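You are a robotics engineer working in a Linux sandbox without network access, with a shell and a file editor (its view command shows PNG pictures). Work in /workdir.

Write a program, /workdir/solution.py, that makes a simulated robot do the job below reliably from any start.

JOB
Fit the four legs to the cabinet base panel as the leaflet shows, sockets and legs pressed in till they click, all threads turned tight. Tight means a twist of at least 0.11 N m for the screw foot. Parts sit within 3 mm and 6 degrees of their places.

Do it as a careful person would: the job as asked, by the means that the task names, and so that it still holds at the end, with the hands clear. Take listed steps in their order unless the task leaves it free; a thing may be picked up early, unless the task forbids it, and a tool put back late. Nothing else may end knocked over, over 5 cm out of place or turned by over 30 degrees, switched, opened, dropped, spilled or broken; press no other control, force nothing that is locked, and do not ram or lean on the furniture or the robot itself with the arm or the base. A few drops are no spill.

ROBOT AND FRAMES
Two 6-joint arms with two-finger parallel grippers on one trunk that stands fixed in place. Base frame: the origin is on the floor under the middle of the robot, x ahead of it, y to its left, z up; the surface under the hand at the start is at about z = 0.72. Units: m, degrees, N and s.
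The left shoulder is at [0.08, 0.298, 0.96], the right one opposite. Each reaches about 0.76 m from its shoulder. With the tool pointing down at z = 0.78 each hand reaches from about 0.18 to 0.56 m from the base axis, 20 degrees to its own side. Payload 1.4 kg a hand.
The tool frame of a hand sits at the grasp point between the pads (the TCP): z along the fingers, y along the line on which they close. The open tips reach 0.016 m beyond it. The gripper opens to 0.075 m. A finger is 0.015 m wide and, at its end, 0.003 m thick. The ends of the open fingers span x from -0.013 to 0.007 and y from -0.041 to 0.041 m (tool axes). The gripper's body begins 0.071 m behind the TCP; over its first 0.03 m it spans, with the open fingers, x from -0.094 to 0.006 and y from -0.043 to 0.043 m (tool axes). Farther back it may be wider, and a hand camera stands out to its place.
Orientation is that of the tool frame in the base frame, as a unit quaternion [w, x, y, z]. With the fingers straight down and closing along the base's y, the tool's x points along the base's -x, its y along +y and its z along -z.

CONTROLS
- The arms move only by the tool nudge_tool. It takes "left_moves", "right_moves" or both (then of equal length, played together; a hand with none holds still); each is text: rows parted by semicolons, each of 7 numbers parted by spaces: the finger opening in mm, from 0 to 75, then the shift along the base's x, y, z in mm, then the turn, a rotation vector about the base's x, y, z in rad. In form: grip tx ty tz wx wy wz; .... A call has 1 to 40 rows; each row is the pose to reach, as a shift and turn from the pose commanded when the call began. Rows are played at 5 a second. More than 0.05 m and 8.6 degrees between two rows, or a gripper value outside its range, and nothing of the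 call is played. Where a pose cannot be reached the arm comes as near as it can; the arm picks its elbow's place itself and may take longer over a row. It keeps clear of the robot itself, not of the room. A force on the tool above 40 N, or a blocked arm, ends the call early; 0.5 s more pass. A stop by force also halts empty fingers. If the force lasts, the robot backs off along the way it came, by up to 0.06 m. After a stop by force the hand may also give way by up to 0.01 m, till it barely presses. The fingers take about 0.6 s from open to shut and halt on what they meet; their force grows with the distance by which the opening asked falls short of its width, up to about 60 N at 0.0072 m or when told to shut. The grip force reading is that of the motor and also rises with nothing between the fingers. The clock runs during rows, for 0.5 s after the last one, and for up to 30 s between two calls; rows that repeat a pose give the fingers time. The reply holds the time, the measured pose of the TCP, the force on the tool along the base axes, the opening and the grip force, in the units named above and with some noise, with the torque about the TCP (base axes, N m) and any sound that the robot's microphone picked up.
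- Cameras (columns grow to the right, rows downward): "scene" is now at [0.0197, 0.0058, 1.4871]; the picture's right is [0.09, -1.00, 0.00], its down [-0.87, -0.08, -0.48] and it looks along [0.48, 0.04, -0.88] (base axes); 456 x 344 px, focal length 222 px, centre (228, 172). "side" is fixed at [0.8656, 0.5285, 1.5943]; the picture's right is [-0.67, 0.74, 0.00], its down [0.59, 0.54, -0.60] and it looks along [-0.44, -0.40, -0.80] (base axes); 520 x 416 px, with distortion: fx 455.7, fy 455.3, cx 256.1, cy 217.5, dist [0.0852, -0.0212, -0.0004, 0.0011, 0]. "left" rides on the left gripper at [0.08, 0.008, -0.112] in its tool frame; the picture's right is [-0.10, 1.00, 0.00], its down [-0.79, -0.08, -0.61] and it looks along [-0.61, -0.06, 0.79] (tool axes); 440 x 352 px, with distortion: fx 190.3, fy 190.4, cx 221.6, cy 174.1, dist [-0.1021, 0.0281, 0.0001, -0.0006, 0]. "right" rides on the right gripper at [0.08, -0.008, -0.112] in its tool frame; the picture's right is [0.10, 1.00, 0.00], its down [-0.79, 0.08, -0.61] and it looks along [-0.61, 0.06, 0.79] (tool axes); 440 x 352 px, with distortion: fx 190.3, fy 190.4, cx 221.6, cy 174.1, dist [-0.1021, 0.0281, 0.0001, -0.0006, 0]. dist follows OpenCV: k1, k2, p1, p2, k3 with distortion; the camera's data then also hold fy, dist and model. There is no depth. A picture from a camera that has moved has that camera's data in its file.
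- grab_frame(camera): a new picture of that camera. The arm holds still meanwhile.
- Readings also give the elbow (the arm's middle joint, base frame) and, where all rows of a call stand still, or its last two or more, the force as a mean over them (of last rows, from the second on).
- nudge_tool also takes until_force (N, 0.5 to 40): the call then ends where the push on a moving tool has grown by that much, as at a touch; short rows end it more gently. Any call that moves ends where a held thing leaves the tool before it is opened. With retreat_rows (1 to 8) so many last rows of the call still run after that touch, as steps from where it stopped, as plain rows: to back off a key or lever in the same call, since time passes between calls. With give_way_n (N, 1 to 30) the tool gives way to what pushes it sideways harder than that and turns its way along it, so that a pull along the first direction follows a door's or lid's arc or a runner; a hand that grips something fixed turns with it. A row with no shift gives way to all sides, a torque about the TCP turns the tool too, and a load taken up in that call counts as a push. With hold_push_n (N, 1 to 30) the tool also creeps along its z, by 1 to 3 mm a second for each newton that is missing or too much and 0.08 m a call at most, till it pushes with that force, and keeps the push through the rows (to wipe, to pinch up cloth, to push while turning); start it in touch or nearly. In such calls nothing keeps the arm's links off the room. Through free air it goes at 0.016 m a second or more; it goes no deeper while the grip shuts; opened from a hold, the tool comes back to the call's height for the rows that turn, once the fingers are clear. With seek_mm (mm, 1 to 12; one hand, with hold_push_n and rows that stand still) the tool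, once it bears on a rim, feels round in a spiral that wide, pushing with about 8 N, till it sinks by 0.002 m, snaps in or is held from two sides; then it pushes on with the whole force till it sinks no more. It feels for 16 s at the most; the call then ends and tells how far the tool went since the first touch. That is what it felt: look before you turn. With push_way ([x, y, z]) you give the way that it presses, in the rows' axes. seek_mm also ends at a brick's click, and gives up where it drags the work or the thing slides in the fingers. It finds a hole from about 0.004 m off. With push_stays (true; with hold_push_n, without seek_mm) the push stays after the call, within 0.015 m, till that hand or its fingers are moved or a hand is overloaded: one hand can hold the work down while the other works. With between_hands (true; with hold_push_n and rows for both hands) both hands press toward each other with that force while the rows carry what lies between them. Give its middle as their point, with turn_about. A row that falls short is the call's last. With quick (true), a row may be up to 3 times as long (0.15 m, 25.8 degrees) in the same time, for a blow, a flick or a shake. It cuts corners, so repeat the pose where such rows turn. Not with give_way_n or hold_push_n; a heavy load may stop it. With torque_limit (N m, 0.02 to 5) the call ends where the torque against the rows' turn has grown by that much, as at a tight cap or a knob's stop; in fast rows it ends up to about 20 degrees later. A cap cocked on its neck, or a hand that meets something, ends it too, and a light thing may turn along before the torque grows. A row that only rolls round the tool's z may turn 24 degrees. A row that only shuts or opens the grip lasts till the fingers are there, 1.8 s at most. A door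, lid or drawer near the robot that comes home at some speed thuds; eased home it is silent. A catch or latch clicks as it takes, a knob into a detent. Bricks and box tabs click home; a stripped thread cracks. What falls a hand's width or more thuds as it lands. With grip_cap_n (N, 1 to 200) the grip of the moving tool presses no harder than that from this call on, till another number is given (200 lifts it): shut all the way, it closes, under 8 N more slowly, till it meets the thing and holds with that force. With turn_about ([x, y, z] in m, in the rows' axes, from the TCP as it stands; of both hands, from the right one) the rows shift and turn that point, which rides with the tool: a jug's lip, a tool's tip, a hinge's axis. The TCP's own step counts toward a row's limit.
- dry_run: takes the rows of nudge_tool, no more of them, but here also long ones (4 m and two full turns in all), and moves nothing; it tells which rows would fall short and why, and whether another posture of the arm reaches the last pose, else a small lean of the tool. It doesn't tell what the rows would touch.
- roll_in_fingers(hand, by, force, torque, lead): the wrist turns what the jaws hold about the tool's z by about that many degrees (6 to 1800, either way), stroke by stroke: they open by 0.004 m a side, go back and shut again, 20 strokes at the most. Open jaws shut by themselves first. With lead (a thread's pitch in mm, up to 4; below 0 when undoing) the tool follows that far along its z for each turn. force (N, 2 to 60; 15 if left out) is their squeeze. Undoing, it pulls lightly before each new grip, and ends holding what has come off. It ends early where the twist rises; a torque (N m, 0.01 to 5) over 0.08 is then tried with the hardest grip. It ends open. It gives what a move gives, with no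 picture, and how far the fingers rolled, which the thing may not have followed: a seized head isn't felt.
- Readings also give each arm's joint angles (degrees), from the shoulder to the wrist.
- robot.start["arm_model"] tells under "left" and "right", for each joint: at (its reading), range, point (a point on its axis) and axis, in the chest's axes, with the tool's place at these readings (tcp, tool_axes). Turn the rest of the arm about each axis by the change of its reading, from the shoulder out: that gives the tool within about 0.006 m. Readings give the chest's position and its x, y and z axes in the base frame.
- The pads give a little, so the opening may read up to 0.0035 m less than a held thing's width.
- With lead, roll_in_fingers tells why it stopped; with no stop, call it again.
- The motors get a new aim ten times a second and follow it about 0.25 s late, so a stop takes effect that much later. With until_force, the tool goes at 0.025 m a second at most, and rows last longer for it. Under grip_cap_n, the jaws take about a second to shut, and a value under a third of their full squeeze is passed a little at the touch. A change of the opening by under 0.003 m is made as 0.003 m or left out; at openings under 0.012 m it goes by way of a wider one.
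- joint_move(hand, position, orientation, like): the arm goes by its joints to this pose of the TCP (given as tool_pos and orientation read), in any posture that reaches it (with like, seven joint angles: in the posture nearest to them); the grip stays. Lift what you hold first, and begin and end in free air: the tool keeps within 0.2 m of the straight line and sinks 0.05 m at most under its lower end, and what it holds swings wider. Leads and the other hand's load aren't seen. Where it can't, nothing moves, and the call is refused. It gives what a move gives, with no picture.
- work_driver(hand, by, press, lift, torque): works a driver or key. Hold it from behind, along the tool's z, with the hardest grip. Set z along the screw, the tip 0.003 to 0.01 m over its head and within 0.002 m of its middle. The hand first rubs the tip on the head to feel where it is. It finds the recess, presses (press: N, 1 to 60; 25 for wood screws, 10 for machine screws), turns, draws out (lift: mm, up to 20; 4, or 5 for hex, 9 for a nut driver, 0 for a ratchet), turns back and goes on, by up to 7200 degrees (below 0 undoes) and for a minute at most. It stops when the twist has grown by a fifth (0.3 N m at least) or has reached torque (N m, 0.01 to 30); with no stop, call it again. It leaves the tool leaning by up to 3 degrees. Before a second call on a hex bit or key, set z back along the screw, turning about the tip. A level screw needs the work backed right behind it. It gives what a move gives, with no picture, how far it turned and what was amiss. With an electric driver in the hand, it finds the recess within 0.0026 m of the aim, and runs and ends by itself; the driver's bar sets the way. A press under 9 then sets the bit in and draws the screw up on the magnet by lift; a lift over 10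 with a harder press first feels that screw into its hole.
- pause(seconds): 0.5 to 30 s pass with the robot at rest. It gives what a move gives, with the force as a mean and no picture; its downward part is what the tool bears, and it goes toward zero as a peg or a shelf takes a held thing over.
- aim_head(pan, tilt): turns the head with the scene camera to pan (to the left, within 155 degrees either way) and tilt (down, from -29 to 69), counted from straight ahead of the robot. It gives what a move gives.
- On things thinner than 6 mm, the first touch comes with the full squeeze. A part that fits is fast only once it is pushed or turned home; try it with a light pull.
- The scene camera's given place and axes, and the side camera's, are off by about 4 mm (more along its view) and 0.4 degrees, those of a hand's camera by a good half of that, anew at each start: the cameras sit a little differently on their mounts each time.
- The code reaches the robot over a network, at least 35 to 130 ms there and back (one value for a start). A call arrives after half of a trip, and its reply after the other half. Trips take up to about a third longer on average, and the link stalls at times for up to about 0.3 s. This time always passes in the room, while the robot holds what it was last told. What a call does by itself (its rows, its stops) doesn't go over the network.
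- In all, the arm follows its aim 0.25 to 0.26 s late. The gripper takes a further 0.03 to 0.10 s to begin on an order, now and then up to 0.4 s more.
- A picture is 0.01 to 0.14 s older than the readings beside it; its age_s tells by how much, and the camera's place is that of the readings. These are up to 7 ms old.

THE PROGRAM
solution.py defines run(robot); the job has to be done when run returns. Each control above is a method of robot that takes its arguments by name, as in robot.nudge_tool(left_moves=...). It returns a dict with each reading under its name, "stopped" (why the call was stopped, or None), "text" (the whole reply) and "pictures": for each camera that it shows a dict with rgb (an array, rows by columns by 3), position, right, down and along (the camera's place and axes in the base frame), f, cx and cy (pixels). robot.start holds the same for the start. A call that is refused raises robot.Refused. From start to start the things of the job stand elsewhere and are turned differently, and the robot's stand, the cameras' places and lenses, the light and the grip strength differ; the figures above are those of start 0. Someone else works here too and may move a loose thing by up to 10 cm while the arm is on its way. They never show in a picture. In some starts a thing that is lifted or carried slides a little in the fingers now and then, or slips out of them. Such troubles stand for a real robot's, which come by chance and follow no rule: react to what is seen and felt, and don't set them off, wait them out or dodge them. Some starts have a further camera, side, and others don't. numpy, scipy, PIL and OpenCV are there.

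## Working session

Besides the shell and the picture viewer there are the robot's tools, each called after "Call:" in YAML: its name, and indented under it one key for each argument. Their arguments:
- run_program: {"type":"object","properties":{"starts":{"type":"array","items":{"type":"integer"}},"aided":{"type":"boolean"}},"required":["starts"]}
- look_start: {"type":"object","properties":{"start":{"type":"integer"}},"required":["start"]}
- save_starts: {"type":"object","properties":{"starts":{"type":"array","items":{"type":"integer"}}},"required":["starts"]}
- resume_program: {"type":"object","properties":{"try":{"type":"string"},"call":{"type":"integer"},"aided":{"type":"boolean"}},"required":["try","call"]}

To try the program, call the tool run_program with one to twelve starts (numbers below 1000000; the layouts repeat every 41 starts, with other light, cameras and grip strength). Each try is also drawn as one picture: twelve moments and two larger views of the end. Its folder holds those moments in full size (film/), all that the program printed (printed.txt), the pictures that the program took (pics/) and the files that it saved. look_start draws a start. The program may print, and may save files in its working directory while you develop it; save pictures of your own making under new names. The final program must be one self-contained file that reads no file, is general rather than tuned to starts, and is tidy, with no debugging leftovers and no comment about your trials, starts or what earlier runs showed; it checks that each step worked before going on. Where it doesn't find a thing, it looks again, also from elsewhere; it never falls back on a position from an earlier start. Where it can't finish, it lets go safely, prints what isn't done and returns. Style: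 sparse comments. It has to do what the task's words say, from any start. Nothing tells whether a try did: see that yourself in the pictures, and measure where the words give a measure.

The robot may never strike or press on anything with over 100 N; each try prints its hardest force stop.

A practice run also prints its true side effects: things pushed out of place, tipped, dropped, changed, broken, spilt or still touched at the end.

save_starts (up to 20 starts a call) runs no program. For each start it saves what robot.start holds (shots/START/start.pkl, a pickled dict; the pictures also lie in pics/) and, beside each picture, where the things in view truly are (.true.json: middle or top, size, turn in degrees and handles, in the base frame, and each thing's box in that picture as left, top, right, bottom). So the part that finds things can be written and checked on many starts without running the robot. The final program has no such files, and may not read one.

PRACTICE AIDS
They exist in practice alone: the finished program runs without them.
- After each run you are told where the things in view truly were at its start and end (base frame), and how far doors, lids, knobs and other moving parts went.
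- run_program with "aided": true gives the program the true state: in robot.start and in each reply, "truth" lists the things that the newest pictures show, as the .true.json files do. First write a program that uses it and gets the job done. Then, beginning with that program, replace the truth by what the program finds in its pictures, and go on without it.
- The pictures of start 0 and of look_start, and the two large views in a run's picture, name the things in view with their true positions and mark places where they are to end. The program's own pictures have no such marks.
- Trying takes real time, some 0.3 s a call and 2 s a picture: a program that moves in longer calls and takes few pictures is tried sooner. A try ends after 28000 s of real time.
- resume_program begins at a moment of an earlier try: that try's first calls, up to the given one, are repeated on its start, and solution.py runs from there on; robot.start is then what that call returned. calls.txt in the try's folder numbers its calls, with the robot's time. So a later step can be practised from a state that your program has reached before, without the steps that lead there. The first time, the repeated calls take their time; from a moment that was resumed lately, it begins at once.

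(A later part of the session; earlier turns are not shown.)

```bash
cd /workdir; mkdir -p tools v; cat > tools/up.py <<'E'
import sys,cv2
# usage: up.py in out scale [x0 y0 x1 y1]
im=cv2.imread(sys.argv[1]); s=float(sys.argv[3])
if len(sys.argv)>4:
    x0,y0,x1,y1=map(int,sys.argv[4:8]); im=im[y0:y1,x0:x1]
cv2.imwrite(sys.argv[2],cv2.resize(im,None,fx=s,fy=s,interpolation=cv2.INTER_CUBIC))
E
python3 tools/up.py shots/0/pics/000_scene.png v/a.png 5 90 35 360 200
python3 tools/up.py shots/0/pics/000_side.png v/b.png 2.5
python3 tools/up.py shots/0/pics/000_left.png v/c.png 3
python3 tools/up.py shots/0/pics/000_right.png v/d.png 3
cat > tools/lay.py <<'E'
import json,glob,pickle
for s in range(41):
    things={}
    try: st=pickle.load(open(f'shots/{s}/start.pkl','rb'))
    except: continue
    for f in glob.glob(f'shots/{s}/pics/*.true.json'):
        for t in json.load(open(f))['things']:
            things[(t['name'],tuple(t['centre']))]=t
    print('start',s,list(st['pictures']),st['left_tool_pos'],st['right_tool_pos'],st['chest position'],st['head pan, tilt'])
    for k in sorted(things):
        t=things[k]
        if t['name'] in('screw foot','cabinet leg') and s>3: continue
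        print('   ',t['name'],t['centre'],t['size'],t['yaw'],t['tilt'])
E
python3 tools/lay.py | head -330
```

```text
start 0 ['scene', 'right', 'left', 'side'] [0.3786, 0.2618, 0.9405] [0.3563, -0.4806, 0.94] [-0.0, -0.0, 0.96] [5.0, 61.2]
    brown parts board [0.546, -0.291, 0.733] [0.16, 0.26, 0.027] 177.0 0
    cabinet base panel [0.54, 0.05, 0.729] [0.36, 0.22, 0.018] -90.0 0
    cabinet leg [0.475, 0.483, 0.767] [0.032, 0.032, 0.085] 0.0 0
    cabinet leg [0.501, -0.377, 0.767] [0.032, 0.032, 0.085] 177.0 0
    cabinet leg [0.555, 0.483, 0.767] [0.032, 0.032, 0.085] 0.0 0
    cabinet leg [0.581, -0.381, 0.767] [0.032, 0.032, 0.085] 177.0 0
    leg socket [0.409, 0.262, 0.739] [0.056, 0.046, 0.038] 123.0 0
    leg socket [0.449, -0.081, 0.757] [0.056, 0.046, 0.038] 128.0 0
    leg socket [0.555, 0.307, 0.756] [0.056, 0.046, 0.038] 0.0 0
    leg socket [0.59, -0.205, 0.756] [0.056, 0.046, 0.038] 177.0 0
    pine parts board [0.515, 0.395, 0.733] [0.16, 0.26, 0.027] 0.0 0
    screw foot [0.475, 0.395, 0.744] [0.048, 0.048, 0.034] 0.0 0
    screw foot [0.506, -0.289, 0.744] [0.048, 0.048, 0.034] 177.0 0
    screw foot [0.555, 0.395, 0.744] [0.048, 0.048, 0.034] 0.0 0
    screw foot [0.586, -0.293, 0.744] [0.048, 0.048, 0.034] 177.0 0
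start 1 ['scene', 'right', 'left', 'side'] [0.3866, 0.2338, 0.9403] [0.2701, -0.4456, 0.9803] [0.0001, 0.0, 0.96] [-2.6, 58.6]
    brown parts board [0.515, -0.345, 0.733] [0.16, 0.26, 0.027] 180.0 0
    cabinet base panel [0.54, 0.0, 0.729] [0.36, 0.22, 0.018] -90.0 0
    cabinet leg [0.475, -0.433, 0.767] [0.032, 0.032, 0.085] 180.0 0
    cabinet leg [0.475, 0.433, 0.767] [0.032, 0.032, 0.085] 0.0 0
    cabinet leg [0.555, -0.433, 0.767] [0.032, 0.032, 0.085] 180.0 0
    cabinet leg [0.555, 0.433, 0.767] [0.032, 0.032, 0.085] 0.0 0
    leg socket [0.38, 0.294, 0.739] [0.056, 0.046, 0.038] -7.0 0
    leg socket [0.45, -0.138, 0.757] [0.056, 0.046, 0.038] -7.0 0
    leg socket [0.586, -0.202, 0.746] [0.056, 0.046, 0.038] 171.0 47
    leg socket [0.598, 0.202, 0.753] [0.056, 0.046, 0.038] -119.0 12
    pine parts board [0.515, 0.345, 0.733] [0.16, 0.26, 0.027] 0.0 0
    screw foot [0.475, -0.345, 0.744] [0.048, 0.048, 0.034] 180.0 0
    screw foot [0.475, 0.345, 0.744] [0.048, 0.048, 0.034] 0.0 0
    screw foot [0.555, -0.345, 0.744] [0.048, 0.048, 0.034] 180.0 0
    screw foot [0.555, 0.345, 0.744] [0.048, 0.048, 0.034] 0.0 0
start 2 ['scene', 'right', 'left', 'side'] [0.3183, 0.1033, 0.9412] [0.3431, -0.1939, 0.9413] [0.0, 0.0, 0.96] [3.9, 63.2]
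    brown parts board [0.467, -0.375, 0.733] [0.16, 0.26, 0.027] -171.0 0
    cabinet base panel [0.423, -0.08, 0.729] [0.36, 0.22, 0.018] 180.0 0
    cabinet leg [0.441, -0.468, 0.767] [0.032, 0.032, 0.085] -171.0 0
    cabinet leg [0.456, 0.498, 0.736] [0.032, 0.032, 0.085] -154.0 90
    cabinet leg [0.507, 0.387, 0.767] [0.032, 0.032, 0.085] -2.0 0
    cabinet leg [0.52, -0.456, 0.767] [0.032, 0.032, 0.085] -171.0 0
    leg socket [0.347, 0.266, 0.739] [0.056, 0.046, 0.038] -43.0 0
    leg socket [0.356, -0.236, 0.738] [0.056, 0.046, 0.038] 25.0 26
    leg socket [0.493, -0.282, 0.756] [0.056, 0.046, 0.038] -171.0 0
    leg socket [0.539, 0.15, 0.743] [0.056, 0.046, 0.038] -172.0 46
    pine parts board [0.465, 0.3, 0.733] [0.16, 0.26, 0.027] -2.0 0
    screw foot [0.425, 0.301, 0.744] [0.048, 0.048, 0.034] -2.0 0
    screw foot [0.428, -0.381, 0.744] [0.048, 0.048, 0.034] -171.0 0
    screw foot [0.505, 0.299, 0.744] [0.048, 0.048, 0.034] -2.0 0
    screw foot [0.572, -0.358, 0.737] [0.048, 0.048, 0.034] -118.0 56
start 3 ['scene', 'right', 'left', 'side'] [0.3509, 0.182, 0.9403] [0.2609, -0.4625, 1.0156] [-0.0001, 0.0001, 0.9599] [-7.2, 62.2]
    brown parts board [0.467, -0.398, 0.733] [0.16, 0.26, 0.027] -179.0 0
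    cabinet base panel [0.489, -0.052, 0.729] [0.36, 0.22, 0.018] -89.0 0
    cabinet leg [0.281, -0.477, 0.736] [0.032, 0.032, 0.085] 79.0 90
    cabinet leg [0.427, 0.428, 0.767] [0.032, 0.032, 0.085] -5.0 0
    cabinet leg [0.507, 0.421, 0.767] [0.032, 0.032, 0.085] -5.0 0
    cabinet leg [0.508, -0.485, 0.767] [0.032, 0.032, 0.085] -179.0 0
    leg socket [0.339, 0.268, 0.738] [0.056, 0.046, 0.038] -86.0 26
    leg socket [0.435, -0.157, 0.757] [0.056, 0.046, 0.038] -12.0 0
    leg socket [0.491, 0.245, 0.756] [0.056, 0.046, 0.038] -5.0 0
    leg socket [0.512, -0.242, 0.752] [0.056, 0.046, 0.038] 152.0 9
    pine parts board [0.459, 0.337, 0.733] [0.16, 0.26, 0.027] -5.0 0
    screw foot [0.419, 0.34, 0.744] [0.048, 0.048, 0.034] -5.0 0
    screw foot [0.427, -0.398, 0.744] [0.048, 0.048, 0.034] -179.0 0
    screw foot [0.507, -0.397, 0.744] [0.048, 0.048, 0.034] -179.0 0
    screw foot [0.563, 0.315, 0.737] [0.048, 0.048, 0.034] -102.0 55
start 4 ['scene', 'right', 'left', 'side'] [0.2992, 0.1493, 1.0069] [0.3112, -0.1205, 0.9941] [0.0001, -0.0001, 0.9601] [-2.8, 60.8]
    brown parts board [0.499, -0.383, 0.733] [0.16, 0.26, 0.027] -177.0 0
    cabinet base panel [0.49, -0.05, 0.729] [0.36, 0.22, 0.018] -90.0 0
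    leg socket [0.339, -0.15, 0.739] [0.056, 0.046, 0.038] -146.0 0
    leg socket [0.367, 0.152, 0.742] [0.056, 0.046, 0.038] 97.0 41
    leg socket [0.534, -0.293, 0.756] [0.056, 0.046, 0.038] -177.0 0
    leg socket [0.543, 0.171, 0.756] [0.056, 0.046, 0.038] 65.0 0
    pine parts board [0.465, 0.295, 0.733] [0.16, 0.26, 0.027] 0.0 0
start 5 ['scene', 'right', 'left', 'side'] [0.2657, 0.459, 0.9665] [0.2935, -0.1594, 1.0239] [-0.0001, -0.0001, 0.9598] [-0.2, 60.8]
    blue plug [0.18, 0.738, 0.738] [0.012, 0.012, 0.046] -180.0 90
    blue plug [0.33, 0.738, 0.738] [0.012, 0.012, 0.046] 180.0 90
    cabinet base panel [0.49, -0.05, 0.729] [0.36, 0.22, 0.018] -90.0 0
    leg socket [0.329, 0.221, 0.739] [0.056, 0.046, 0.038] -134.0 0
    leg socket [0.438, -0.178, 0.757] [0.056, 0.046, 0.038] -100.0 0
    leg socket [0.505, 0.207, 0.756] [0.056, 0.046, 0.038] 0.0 0
    leg socket [0.534, -0.253, 0.753] [0.056, 0.046, 0.038] -15.0 14
    pine parts board [0.465, 0.295, 0.733] [0.16, 0.26, 0.027] 0.0 0
start 6 ['scene', 'right', 'left', 'side'] [0.3561, 0.1695, 0.9404] [0.3228, -0.5334, 0.94] [0.0002, -0.0002, 0.96] [-7.7, 64.4]
    brown parts board [0.465, -0.395, 0.733] [0.16, 0.26, 0.027] -180.0 0
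    cabinet base panel [0.49, -0.05, 0.729] [0.36, 0.22, 0.018] -90.0 0
    leg socket [0.335, 0.154, 0.739] [0.056, 0.046, 0.038] 166.0 0
    leg socket [0.414, -0.238, 0.746] [0.056, 0.046, 0.038] 112.0 36
    leg socket [0.505, 0.207, 0.756] [0.056, 0.046, 0.038] 0.0 0
    leg socket [0.507, -0.25, 0.746] [0.056, 0.046, 0.038] -180.0 43
    pine parts board [0.465, 0.295, 0.733] [0.16, 0.26, 0.027] 0.0 0
start 7 ['scene', 'right', 'left', 'side'] [0.3169, 0.1063, 0.9846] [0.3201, -0.5358, 0.9405] [0.0, -0.0, 0.9599] [-10.2, 61.3]
    brown parts board [0.451, -0.389, 0.733] [0.16, 0.26, 0.027] 179.0 0
    cabinet base panel [0.491, -0.043, 0.729] [0.36, 0.22, 0.018] -90.0 0
    leg socket [0.341, 0.213, 0.739] [0.056, 0.046, 0.038] -179.0 0
    leg socket [0.347, -0.156, 0.738] [0.056, 0.046, 0.038] 154.0 26
    leg socket [0.493, -0.302, 0.756] [0.056, 0.046, 0.038] 179.0 0
    leg socket [0.505, 0.207, 0.756] [0.056, 0.046, 0.038] 0.0 0
    pine parts board [0.465, 0.295, 0.733] [0.16, 0.26, 0.027] 0.0 0
start 8 ['scene', 'right', 'left', 'side'] [0.3134, 0.118, 0.9962] [0.3182, -0.5378, 0.9394] [-0.0, 0.0001, 0.96] [-4.5, 61.3]
    brown parts board [0.465, -0.395, 0.733] [0.16, 0.26, 0.027] -180.0 0
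    cabinet base panel [0.49, -0.05, 0.729] [0.36, 0.22, 0.018] -90.0 0
    leg socket [0.331, 0.265, 0.739] [0.056, 0.046, 0.038] -30.0 0
    leg socket [0.402, -0.241, 0.748] [0.056, 0.046, 0.038] 15.0 37
    leg socket [0.505, -0.307, 0.756] [0.056, 0.046, 0.038] -180.0 0
    leg socket [0.505, 0.207, 0.756] [0.056, 0.046, 0.038] 0.0 0
    pine parts board [0.465, 0.295, 0.733] [0.16, 0.26, 0.027] 0.0 0
start 9 ['scene', 'right', 'left', 'side'] [0.3157, 0.5399, 0.9407] [0.2675, -0.4497, 0.9875] [-0.0001, 0.0001, 0.9599] [-0.6, 65.3]
    blue plug [0.23, 0.788, 0.738] [0.012, 0.012, 0.046] -180.0 90
    blue plug [0.38, 0.788, 0.738] [0.012, 0.012, 0.046] 180.0 90
    cabinet base panel [0.547, -0.008, 0.729] [0.36, 0.22, 0.018] -89.0 0
    green plug [0.42, 0.788, 0.738] [0.012, 0.012, 0.046] -180.0 90
    leg socket [0.408, 0.267, 0.738] [0.056, 0.046, 0.038] -90.0 26
    leg socket [0.467, -0.159, 0.757] [0.056, 0.046, 0.038] -165.0 0
    leg socket [0.555, -0.257, 0.756] [0.056, 0.046, 0.038] -180.0 0
    leg socket [0.62, 0.252, 0.738] [0.056, 0.046, 0.038] 87.0 26
start 10 ['scene', 'right', 'left', 'side'] [0.3661, 0.1469, 0.9409] [0.3634, -0.1522, 0.9407] [0.0001, 0.0001, 0.9599] [-4.7, 61.3]
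    brown parts board [0.499, -0.397, 0.733] [0.16, 0.26, 0.027] -178.0 0
    cabinet base panel [0.54, -0.05, 0.729] [0.36, 0.22, 0.018] -90.0 0
    leg socket [0.41, 0.154, 0.738] [0.056, 0.046, 0.038] -91.0 26
    leg socket [0.458, -0.202, 0.757] [0.056, 0.046, 0.038] 140.0 0
    leg socket [0.537, -0.308, 0.756] [0.056, 0.046, 0.038] -178.0 0
    leg socket [0.601, 0.15, 0.746] [0.056, 0.046, 0.038] 85.0 38
    pine parts board [0.515, 0.295, 0.733] [0.16, 0.26, 0.027] 0.0 0
start 11 ['scene', 'right', 'left', 'side'] [0.2664, 0.4502, 1.01] [0.3172, -0.5382, 0.9413] [0.0001, -0.0001, 0.9602] [-6.6, 60.8]
    blue plug [0.23, 0.738, 0.738] [0.012, 0.012, 0.046] -180.0 90
    brown parts board [0.502, -0.399, 0.733] [0.16, 0.26, 0.027] 180.0 0
    cabinet base panel [0.53, -0.055, 0.729] [0.36, 0.22, 0.018] -90.0 0
    leg socket [0.397, 0.245, 0.739] [0.056, 0.046, 0.038] -169.0 0
    leg socket [0.448, -0.245, 0.743] [0.056, 0.046, 0.038] 0.0 24
    leg socket [0.543, -0.312, 0.756] [0.056, 0.046, 0.038] 180.0 0
    leg socket [0.555, 0.207, 0.756] [0.056, 0.046, 0.038] 0.0 0
    pine parts board [0.515, 0.295, 0.733] [0.16, 0.26, 0.027] 0.0 0
start 12 ['scene', 'right', 'left', 'side'] [0.351, 0.4948, 0.9401] [0.304, -0.1379, 0.9767] [-0.0, -0.0001, 0.96] [2.3, 59.0]
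    blue plug [0.38, 0.688, 0.738] [0.012, 0.012, 0.046] 180.0 90
    cabinet base panel [0.547, -0.1, 0.729] [0.36, 0.22, 0.018] -88.0 0
    green plug [0.42, 0.688, 0.738] [0.012, 0.012, 0.046] -180.0 90
    green plug [0.51, 0.688, 0.738] [0.012, 0.012, 0.046] 180.0 90
    leg socket [0.391, -0.309, 0.739] [0.056, 0.046, 0.038] 161.0 0
    leg socket [0.409, 0.153, 0.743] [0.056, 0.046, 0.038] -50.0 28
    leg socket [0.555, -0.357, 0.756] [0.056, 0.046, 0.038] -180.0 0
    leg socket [0.555, 0.157, 0.756] [0.056, 0.046, 0.038] 0.0 0
start 13 ['scene', 'right', 'left', 'side'] [0.3616, 0.1605, 0.9404] [0.313, -0.1187, 0.994] [-0.0001, -0.0002, 0.9601] [0.7, 60.6]
    brown parts board [0.465, -0.345, 0.733] [0.16, 0.26, 0.027] -180.0 0
    cabinet base panel [0.49, 0.0, 0.729] [0.36, 0.22, 0.018] -90.0 0
    cabinet leaflet [0.729, -0.008, 0.853] [0.42, 0.193, 0.265] -90.0 0
    leg socket [0.329, 0.213, 0.739] [0.056, 0.046, 0.038] 160.0 0
    leg socket [0.391, -0.194, 0.752] [0.056, 0.046, 0.038] -10.0 12
    leg socket [0.505, -0.257, 0.756] [0.056, 0.046, 0.038] -180.0 0
    leg socket [0.505, 0.257, 0.756] [0.056, 0.046, 0.038] 0.0 0
    pine parts board [0.465, 0.345, 0.733] [0.16, 0.26, 0.027] 0.0 0
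start 14 ['scene', 'right', 'left', 'side'] [0.2797, 0.4333, 0.9784] [0.2389, -0.4912, 1.0166] [-0.0, 0.0, 0.9599] [-10.4, 67.3]
    blue plug [0.23, 0.688, 0.738] [0.012, 0.012, 0.046] -180.0 90
    blue plug [0.38, 0.688, 0.738] [0.012, 0.012, 0.046] 180.0 90
    cabinet base panel [0.546, -0.107, 0.729] [0.36, 0.22, 0.018] -92.0 0
    green plug [0.42, 0.688, 0.738] [0.012, 0.012, 0.046] -180.0 90
    leg socket [0.389, 0.143, 0.739] [0.056, 0.046, 0.038] -165.0 0
    leg socket [0.412, -0.206, 0.738] [0.056, 0.046, 0.038] 84.0 26
    leg socket [0.547, 0.163, 0.756] [0.056, 0.046, 0.038] -4.0 0
    leg socket [0.555, -0.357, 0.756] [0.056, 0.046, 0.038] -180.0 0
start 15 ['scene', 'right', 'left', 'side'] [0.26, 0.0861, 1.0157] [0.349, -0.1834, 0.9404] [0.0, 0.0001, 0.9601] [-0.7, 60.4]
    brown parts board [0.465, -0.395, 0.733] [0.16, 0.26, 0.027] 180.0 0
    cabinet base panel [0.49, -0.05, 0.729] [0.36, 0.22, 0.018] -90.0 0
    cabinet leaflet [0.754, -0.136, 0.853] [0.42, 0.193, 0.265] -99.0 0
    leg socket [0.342, 0.167, 0.739] [0.056, 0.046, 0.038] -42.0 0
    leg socket [0.361, -0.259, 0.741] [0.056, 0.046, 0.038] 56.0 37
    leg socket [0.473, 0.15, 0.753] [0.056, 0.046, 0.038] 26.0 12
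    leg socket [0.505, -0.307, 0.756] [0.056, 0.046, 0.038] 180.0 0
    pine parts board [0.465, 0.295, 0.733] [0.16, 0.26, 0.027] 0.0 0
start 16 ['scene', 'right', 'left', 'side'] [0.349, 0.1849, 0.9401] [0.3604, -0.4805, 0.9393] [0.0001, -0.0002, 0.9601] [2.0, 60.0]
    brown parts board [0.515, -0.295, 0.733] [0.16, 0.26, 0.027] -180.0 0
    cabinet base panel [0.54, 0.05, 0.729] [0.36, 0.22, 0.018] -90.0 0
    leg socket [0.4, 0.364, 0.739] [0.056, 0.046, 0.038] 167.0 0
    leg socket [0.44, -0.141, 0.743] [0.056, 0.046, 0.038] -177.0 24
    leg socket [0.559, 0.249, 0.753] [0.056, 0.046, 0.038] 146.0 11
    leg socket [0.621, -0.172, 0.743] [0.056, 0.046, 0.038] 59.0 29
    pine parts board [0.515, 0.395, 0.733] [0.16, 0.26, 0.027] 0.0 0
start 17 ['scene', 'right', 'left', 'side'] [0.3223, 0.087, 0.9402] [0.3392, -0.203, 0.9707] [-0.0002, 0.0002, 0.96] [-0.3, 59.0]
    brown parts board [0.549, -0.439, 0.733] [0.16, 0.26, 0.027] -175.0 0
    cabinet base panel [0.54, -0.1, 0.729] [0.36, 0.22, 0.018] -90.0 0
    leg socket [0.386, 0.169, 0.739] [0.056, 0.046, 0.038] -169.0 0
    leg socket [0.394, -0.317, 0.739] [0.056, 0.046, 0.038] 136.0 0
    leg socket [0.555, 0.157, 0.756] [0.056, 0.046, 0.038] 0.0 0
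    leg socket [0.582, -0.348, 0.756] [0.056, 0.046, 0.038] -175.0 0
    pine parts board [0.515, 0.245, 0.733] [0.16, 0.26, 0.027] 0.0 0
start 18 ['scene', 'right', 'left', 'side'] [0.3481, 0.1865, 0.9611] [0.3237, -0.0822, 0.9406] [0.0, -0.0, 0.9599] [-2.1, 60.2]
    brown parts board [0.465, -0.345, 0.733] [0.16, 0.26, 0.027] -180.0 0
    cabinet base panel [0.49, 0.0, 0.729] [0.36, 0.22, 0.018] -90.0 0
    leg socket [0.363, -0.18, 0.739] [0.056, 0.046, 0.038] 100.0 29
    leg socket [0.42, 0.202, 0.753] [0.056, 0.046, 0.038] 172.0 14
    leg socket [0.505, -0.257, 0.756] [0.056, 0.046, 0.038] -180.0 0
    leg socket [0.505, 0.257, 0.756] [0.056, 0.046, 0.038] 0.0 0
    pine parts board [0.465, 0.345, 0.733] [0.16, 0.26, 0.027] 0.0 0
start 19 ['scene', 'right', 'left', 'side'] [0.3634, 0.1562, 0.9403] [0.3647, -0.1524, 0.9404] [0.0001, 0.0, 0.9601] [-5.4, 58.3]
    brown parts board [0.515, -0.395, 0.733] [0.16, 0.26, 0.027] -180.0 0
    cabinet base panel [0.542, -0.061, 0.729] [0.36, 0.22, 0.018] -92.0 0
    leg socket [0.4, 0.199, 0.739] [0.056, 0.046, 0.038] 92.0 0
    leg socket [0.408, -0.198, 0.739] [0.056, 0.046, 0.038] 81.0 26
    leg socket [0.555, -0.307, 0.756] [0.056, 0.046, 0.038] -180.0 0
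    leg socket [0.555, 0.207, 0.756] [0.056, 0.046, 0.038] 0.0 0
    pine parts board [0.515, 0.295, 0.733] [0.16, 0.26, 0.027] 0.0 0
start 20 ['scene', 'right', 'left', 'side'] [0.3705, 0.4645, 0.9407] [0.2741, -0.5809, 0.9422] [0.0001, -0.0, 0.9601] [-8.7, 68.2]
    blue plug [0.33, 0.638, 0.738] [0.012, 0.012, 0.046] 180.0 90
    cabinet base panel [0.473, -0.145, 0.729] [0.36, 0.22, 0.018] 86.0 0
    green plug [0.37, 0.638, 0.738] [0.012, 0.012, 0.046] -180.0 90
    leg socket [0.348, 0.154, 0.739] [0.056, 0.046, 0.038] 165.0 0
    leg socket [0.424, -0.305, 0.757] [0.056, 0.046, 0.038] 74.0 0
    leg socket [0.505, 0.107, 0.756] [0.056, 0.046, 0.038] 0.0 0
    leg socket [0.531, -0.405, 0.756] [0.056, 0.046, 0.038] -173.0 0
    lighting board [0.485, 0.665, 0.767] [0.66, 0.29, 0.094] 180.0 0
start 21 ['scene', 'right', 'left', 'side'] [0.2649, 0.0693, 0.9913] [0.238, -0.4859, 1.0154] [0.0, -0.0001, 0.96] [-4.7, 64.3]
    brown parts board [0.465, -0.445, 0.733] [0.16, 0.26, 0.027] -180.0 0
    cabinet base panel [0.49, -0.1, 0.729] [0.36, 0.22, 0.018] -90.0 0
    leg socket [0.36, 0.119, 0.741] [0.056, 0.046, 0.038] 110.0 38
    leg socket [0.376, -0.283, 0.746] [0.056, 0.046, 0.038] 80.0 36
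    leg socket [0.505, 0.157, 0.756] [0.056, 0.046, 0.038] 0.0 0
    leg socket [0.532, -0.303, 0.753] [0.056, 0.046, 0.038] 165.0 14
    pine parts board [0.465, 0.245, 0.733] [0.16, 0.26, 0.027] 0.0 0
start 22 ['scene', 'right', 'left', 'side'] [0.3723, 0.4557, 0.9376] [0.3193, -0.2872, 1.001] [-0.0, 0.0, 0.9599] [-17.1, 59.6]
    blue plug [0.33, 0.638, 0.738] [0.012, 0.012, 0.046] 180.0 90
    cabinet base panel [0.482, -0.155, 0.729] [0.36, 0.22, 0.018] -89.0 0
    green plug [0.37, 0.638, 0.738] [0.012, 0.012, 0.046] -180.0 90
    leg socket [0.338, 0.074, 0.739] [0.056, 0.046, 0.038] 80.0 0
    leg socket [0.425, -0.296, 0.757] [0.056, 0.046, 0.038] 91.0 0
    leg socket [0.493, -0.411, 0.756] [0.056, 0.046, 0.038] -178.0 0
    leg socket [0.505, 0.107, 0.756] [0.056, 0.046, 0.038] 0.0 0
    lighting board [0.485, 0.665, 0.767] [0.66, 0.29, 0.094] 180.0 0
start 23 ['scene', 'right', 'left', 'side'] [0.3554, 0.4828, 0.9386] [0.2368, -0.494, 0.9756] [-0.0001, -0.0001, 0.9598] [-10.1, 61.9]
    blue plug [0.33, 0.688, 0.738] [0.012, 0.012, 0.046] 180.0 90
    cabinet base panel [0.491, -0.093, 0.729] [0.36, 0.22, 0.018] -87.0 0
    green plug [0.37, 0.688, 0.738] [0.012, 0.012, 0.046] -180.0 90
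    leg socket [0.327, 0.197, 0.739] [0.056, 0.046, 0.038] 11.0 0
    leg socket [0.385, -0.261, 0.747] [0.056, 0.046, 0.038] -128.0 36
    leg socket [0.505, -0.357, 0.756] [0.056, 0.046, 0.038] 180.0 0
    leg socket [0.505, 0.157, 0.756] [0.056, 0.046, 0.038] 0.0 0
    lighting board [0.485, 0.715, 0.767] [0.66, 0.29, 0.094] 180.0 0
start 24 ['scene', 'right', 'left', 'side'] [0.3271, 0.0723, 0.9402] [0.2965, -0.5606, 0.9409] [0.0001, -0.0002, 0.96] [-6.3, 59.1]
    brown parts board [0.537, -0.444, 0.733] [0.16, 0.26, 0.027] -179.0 0
    cabinet base panel [0.54, -0.1, 0.729] [0.36, 0.22, 0.018] -90.0 0
    leg socket [0.41, 0.106, 0.743] [0.056, 0.046, 0.038] 160.0 29
    leg socket [0.446, -0.269, 0.757] [0.056, 0.046, 0.038] -171.0 0
    leg socket [0.575, -0.355, 0.756] [0.056, 0.046, 0.038] -179.0 0
    leg socket [0.588, 0.118, 0.756] [0.056, 0.046, 0.038] 29.0 0
    pine parts board [0.515, 0.245, 0.733] [0.16, 0.26, 0.027] 0.0 0
start 25 ['scene', 'right', 'left', 'side'] [0.3242, 0.2266, 0.9761] [0.3616, -0.4796, 0.941] [0.0, 0.0001, 0.9601] [5.6, 58.3]
    brown parts board [0.515, -0.295, 0.733] [0.16, 0.26, 0.027] -180.0 0
    cabinet base panel [0.54, 0.05, 0.729] [0.36, 0.22, 0.018] -90.0 0
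    leg socket [0.386, 0.342, 0.739] [0.056, 0.046, 0.038] 32.0 0
    leg socket [0.436, -0.146, 0.752] [0.056, 0.046, 0.038] 162.0 12
    leg socket [0.6, -0.152, 0.753] [0.056, 0.046, 0.038] 111.0 12
    leg socket [0.619, 0.276, 0.739] [0.056, 0.046, 0.038] 91.0 7
    pine parts board [0.515, 0.395, 0.733] [0.16, 0.26, 0.027] 0.0 0
start 26 ['scene', 'right', 'left', 'side'] [0.3194, 0.0999, 0.9401] [0.2961, -0.5584, 0.9411] [-0.0001, -0.0001, 0.9599] [-13.8, 60.1]
    brown parts board [0.465, -0.445, 0.733] [0.16, 0.26, 0.027] 180.0 0
    cabinet base panel [0.49, -0.1, 0.729] [0.36, 0.22, 0.018] -90.0 0
    leg socket [0.34, 0.097, 0.739] [0.056, 0.046, 0.038] 76.0 0
    leg socket [0.348, -0.256, 0.739] [0.056, 0.046, 0.038] 80.0 0
    leg socket [0.543, -0.307, 0.754] [0.056, 0.046, 0.038] 131.0 13
    leg socket [0.574, 0.126, 0.738] [0.056, 0.046, 0.038] 82.0 26
    pine parts board [0.465, 0.245, 0.733] [0.16, 0.26, 0.027] 0.0 0
start 27 ['scene', 'right', 'left', 'side'] [0.3372, 0.5179, 0.9401] [0.3189, -0.5365, 0.9417] [-0.0, -0.0001, 0.9601] [-4.7, 54.6]
    blue plug [0.33, 0.738, 0.738] [0.012, 0.012, 0.046] 180.0 90
    brown parts board [0.458, -0.386, 0.733] [0.16, 0.26, 0.027] -175.0 0
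    cabinet base panel [0.49, -0.05, 0.729] [0.36, 0.22, 0.018] -90.0 0
    green plug [0.37, 0.738, 0.738] [0.012, 0.012, 0.046] -180.0 90
    leg socket [0.338, 0.182, 0.739] [0.056, 0.046, 0.038] 42.0 0
    leg socket [0.344, -0.283, 0.739] [0.056, 0.046, 0.038] -81.0 22
    leg socket [0.49, -0.295, 0.756] [0.056, 0.046, 0.038] -175.0 0
    leg socket [0.505, 0.207, 0.756] [0.056, 0.046, 0.038] 0.0 0
start 28 ['scene', 'right', 'left', 'side'] [0.2802, 0.435, 1.0079] [0.2377, -0.4857, 0.9881] [-0.0, 0.0, 0.9599] [-6.2, 64.7]
    blue plug [0.23, 0.688, 0.738] [0.012, 0.012, 0.046] -180.0 90
    blue plug [0.38, 0.688, 0.738] [0.012, 0.012, 0.046] 180.0 90
    brown parts board [0.492, -0.438, 0.733] [0.16, 0.26, 0.027] -179.0 0
    cabinet base panel [0.54, -0.096, 0.729] [0.36, 0.22, 0.018] -89.0 0
    leg socket [0.407, 0.1, 0.741] [0.056, 0.046, 0.038] -88.0 37
    leg socket [0.483, -0.203, 0.757] [0.056, 0.046, 0.038] 20.0 0
    leg socket [0.53, -0.349, 0.756] [0.056, 0.046, 0.038] -179.0 0
    leg socket [0.593, 0.109, 0.754] [0.056, 0.046, 0.038] 81.0 13
start 29 ['scene', 'right', 'left', 'side'] [0.3251, 0.0744, 0.9403] [0.2378, -0.4903, 0.9976] [0.0002, 0.0, 0.9599] [-10.3, 58.8]
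    brown parts board [0.515, -0.445, 0.733] [0.16, 0.26, 0.027] -180.0 0
    cabinet base panel [0.54, -0.1, 0.729] [0.36, 0.22, 0.018] -90.0 0
    leg socket [0.425, 0.103, 0.743] [0.056, 0.046, 0.038] -31.0 48
    leg socket [0.455, -0.284, 0.746] [0.056, 0.046, 0.038] 83.0 34
    leg socket [0.555, -0.357, 0.756] [0.056, 0.046, 0.038] -180.0 0
    leg socket [0.555, 0.157, 0.756] [0.056, 0.046, 0.038] 0.0 0
    pine parts board [0.515, 0.245, 0.733] [0.16, 0.26, 0.027] 0.0 0
start 30 ['scene', 'right', 'left', 'side'] [0.2688, 0.4547, 0.9888] [0.2997, -0.1465, 1.0055] [0.0001, -0.0001, 0.9601] [-8.6, 49.0]
    blue plug [0.23, 0.738, 0.738] [0.012, 0.012, 0.046] -180.0 90
    blue plug [0.38, 0.738, 0.738] [0.012, 0.012, 0.046] 180.0 90
    cabinet base panel [0.542, -0.061, 0.729] [0.36, 0.22, 0.018] -93.0 0
    leg socket [0.38, 0.177, 0.739] [0.056, 0.046, 0.038] 52.0 0
    leg socket [0.475, -0.156, 0.757] [0.056, 0.046, 0.038] 58.0 0
    leg socket [0.548, -0.312, 0.756] [0.056, 0.046, 0.038] -178.0 0
    leg socket [0.556, 0.215, 0.756] [0.056, 0.046, 0.038] 1.0 0
    pine parts board [0.514, 0.302, 0.733] [0.16, 0.26, 0.027] 1.0 0
start 31 ['scene', 'right', 'left', 'side'] [0.2503, 0.4752, 0.9858] [0.3415, -0.5076, 0.9401] [-0.0, -0.0001, 0.9599] [-7.6, 65.7]
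    blue plug [0.18, 0.788, 0.738] [0.012, 0.012, 0.046] -180.0 90
    brown parts board [0.465, -0.345, 0.733] [0.16, 0.26, 0.027] -180.0 0
    cabinet base panel [0.483, 0.004, 0.729] [0.36, 0.22, 0.018] -90.0 0
    leg socket [0.342, 0.305, 0.739] [0.056, 0.046, 0.038] -78.0 0
    leg socket [0.387, -0.186, 0.754] [0.056, 0.046, 0.038] 58.0 22
    leg socket [0.505, -0.257, 0.756] [0.056, 0.046, 0.038] -180.0 0
    leg socket [0.505, 0.257, 0.756] [0.056, 0.046, 0.038] 0.0 0
    pine parts board [0.465, 0.345, 0.733] [0.16, 0.26, 0.027] 0.0 0
start 32 ['scene', 'right', 'left', 'side'] [0.3642, 0.1515, 0.9404] [0.3412, -0.508, 0.9402] [0.0001, -0.0001, 0.96] [-1.6, 49.5]
    brown parts board [0.504, -0.348, 0.733] [0.16, 0.26, 0.027] 178.0 0
    cabinet base panel [0.54, 0.0, 0.729] [0.36, 0.22, 0.018] -90.0 0
    leg socket [0.413, 0.199, 0.746] [0.056, 0.046, 0.038] -170.0 46
    leg socket [0.426, -0.143, 0.746] [0.056, 0.046, 0.038] 34.0 36
    leg socket [0.555, 0.257, 0.756] [0.056, 0.046, 0.038] 0.0 0
    leg socket [0.613, -0.239, 0.742] [0.056, 0.046, 0.038] 74.0 32
    pine parts board [0.515, 0.345, 0.733] [0.16, 0.26, 0.027] 0.0 0
start 33 ['scene', 'right', 'left', 'side'] [0.31, 0.1242, 0.969] [0.3396, -0.5099, 0.9401] [-0.0002, 0.0001, 0.9599] [4.5, 67.7]
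    brown parts board [0.539, -0.347, 0.733] [0.16, 0.26, 0.027] 178.0 0
    cabinet base panel [0.54, 0.0, 0.729] [0.36, 0.22, 0.018] -90.0 0
    leg socket [0.389, 0.307, 0.739] [0.056, 0.046, 0.038] 23.0 0
    leg socket [0.418, -0.14, 0.746] [0.056, 0.046, 0.038] -1.0 34
    leg socket [0.582, -0.261, 0.756] [0.056, 0.046, 0.038] 178.0 0
    leg socket [0.616, 0.214, 0.742] [0.056, 0.046, 0.038] -107.0 39
    pine parts board [0.515, 0.345, 0.733] [0.16, 0.26, 0.027] 0.0 0
start 34 ['scene', 'right', 'left', 'side'] [0.3868, 0.4237, 0.9352] [0.3367, -0.25, 0.9403] [-0.0, 0.0001, 0.9599] [-19.5, 58.3]
    blue plug [0.33, 0.638, 0.738] [0.012, 0.012, 0.046] 180.0 90
    cabinet base panel [0.482, -0.165, 0.729] [0.36, 0.22, 0.018] -89.0 0
    green plug [0.37, 0.638, 0.738] [0.012, 0.012, 0.046] -180.0 90
    leg socket [0.354, 0.083, 0.742] [0.056, 0.046, 0.038] 125.0 28
    leg socket [0.419, -0.29, 0.757] [0.056, 0.046, 0.038] 50.0 0
    leg socket [0.475, -0.641, 0.743] [0.056, 0.046, 0.038] 180.0 48
    leg socket [0.505, 0.107, 0.756] [0.056, 0.046, 0.038] 0.0 0
    lighting board [0.485, 0.665, 0.767] [0.66, 0.29, 0.094] 180.0 0
start 35 ['scene', 'right', 'left', 'side'] [0.3102, 0.1226, 0.9679] [0.3708, -0.1362, 0.9404] [0.0002, 0.0, 0.9601] [-3.6, 60.3]
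    brown parts board [0.478, -0.389, 0.733] [0.16, 0.26, 0.027] -172.0 0
    cabinet base panel [0.49, -0.05, 0.729] [0.36, 0.22, 0.018] -90.0 0
```

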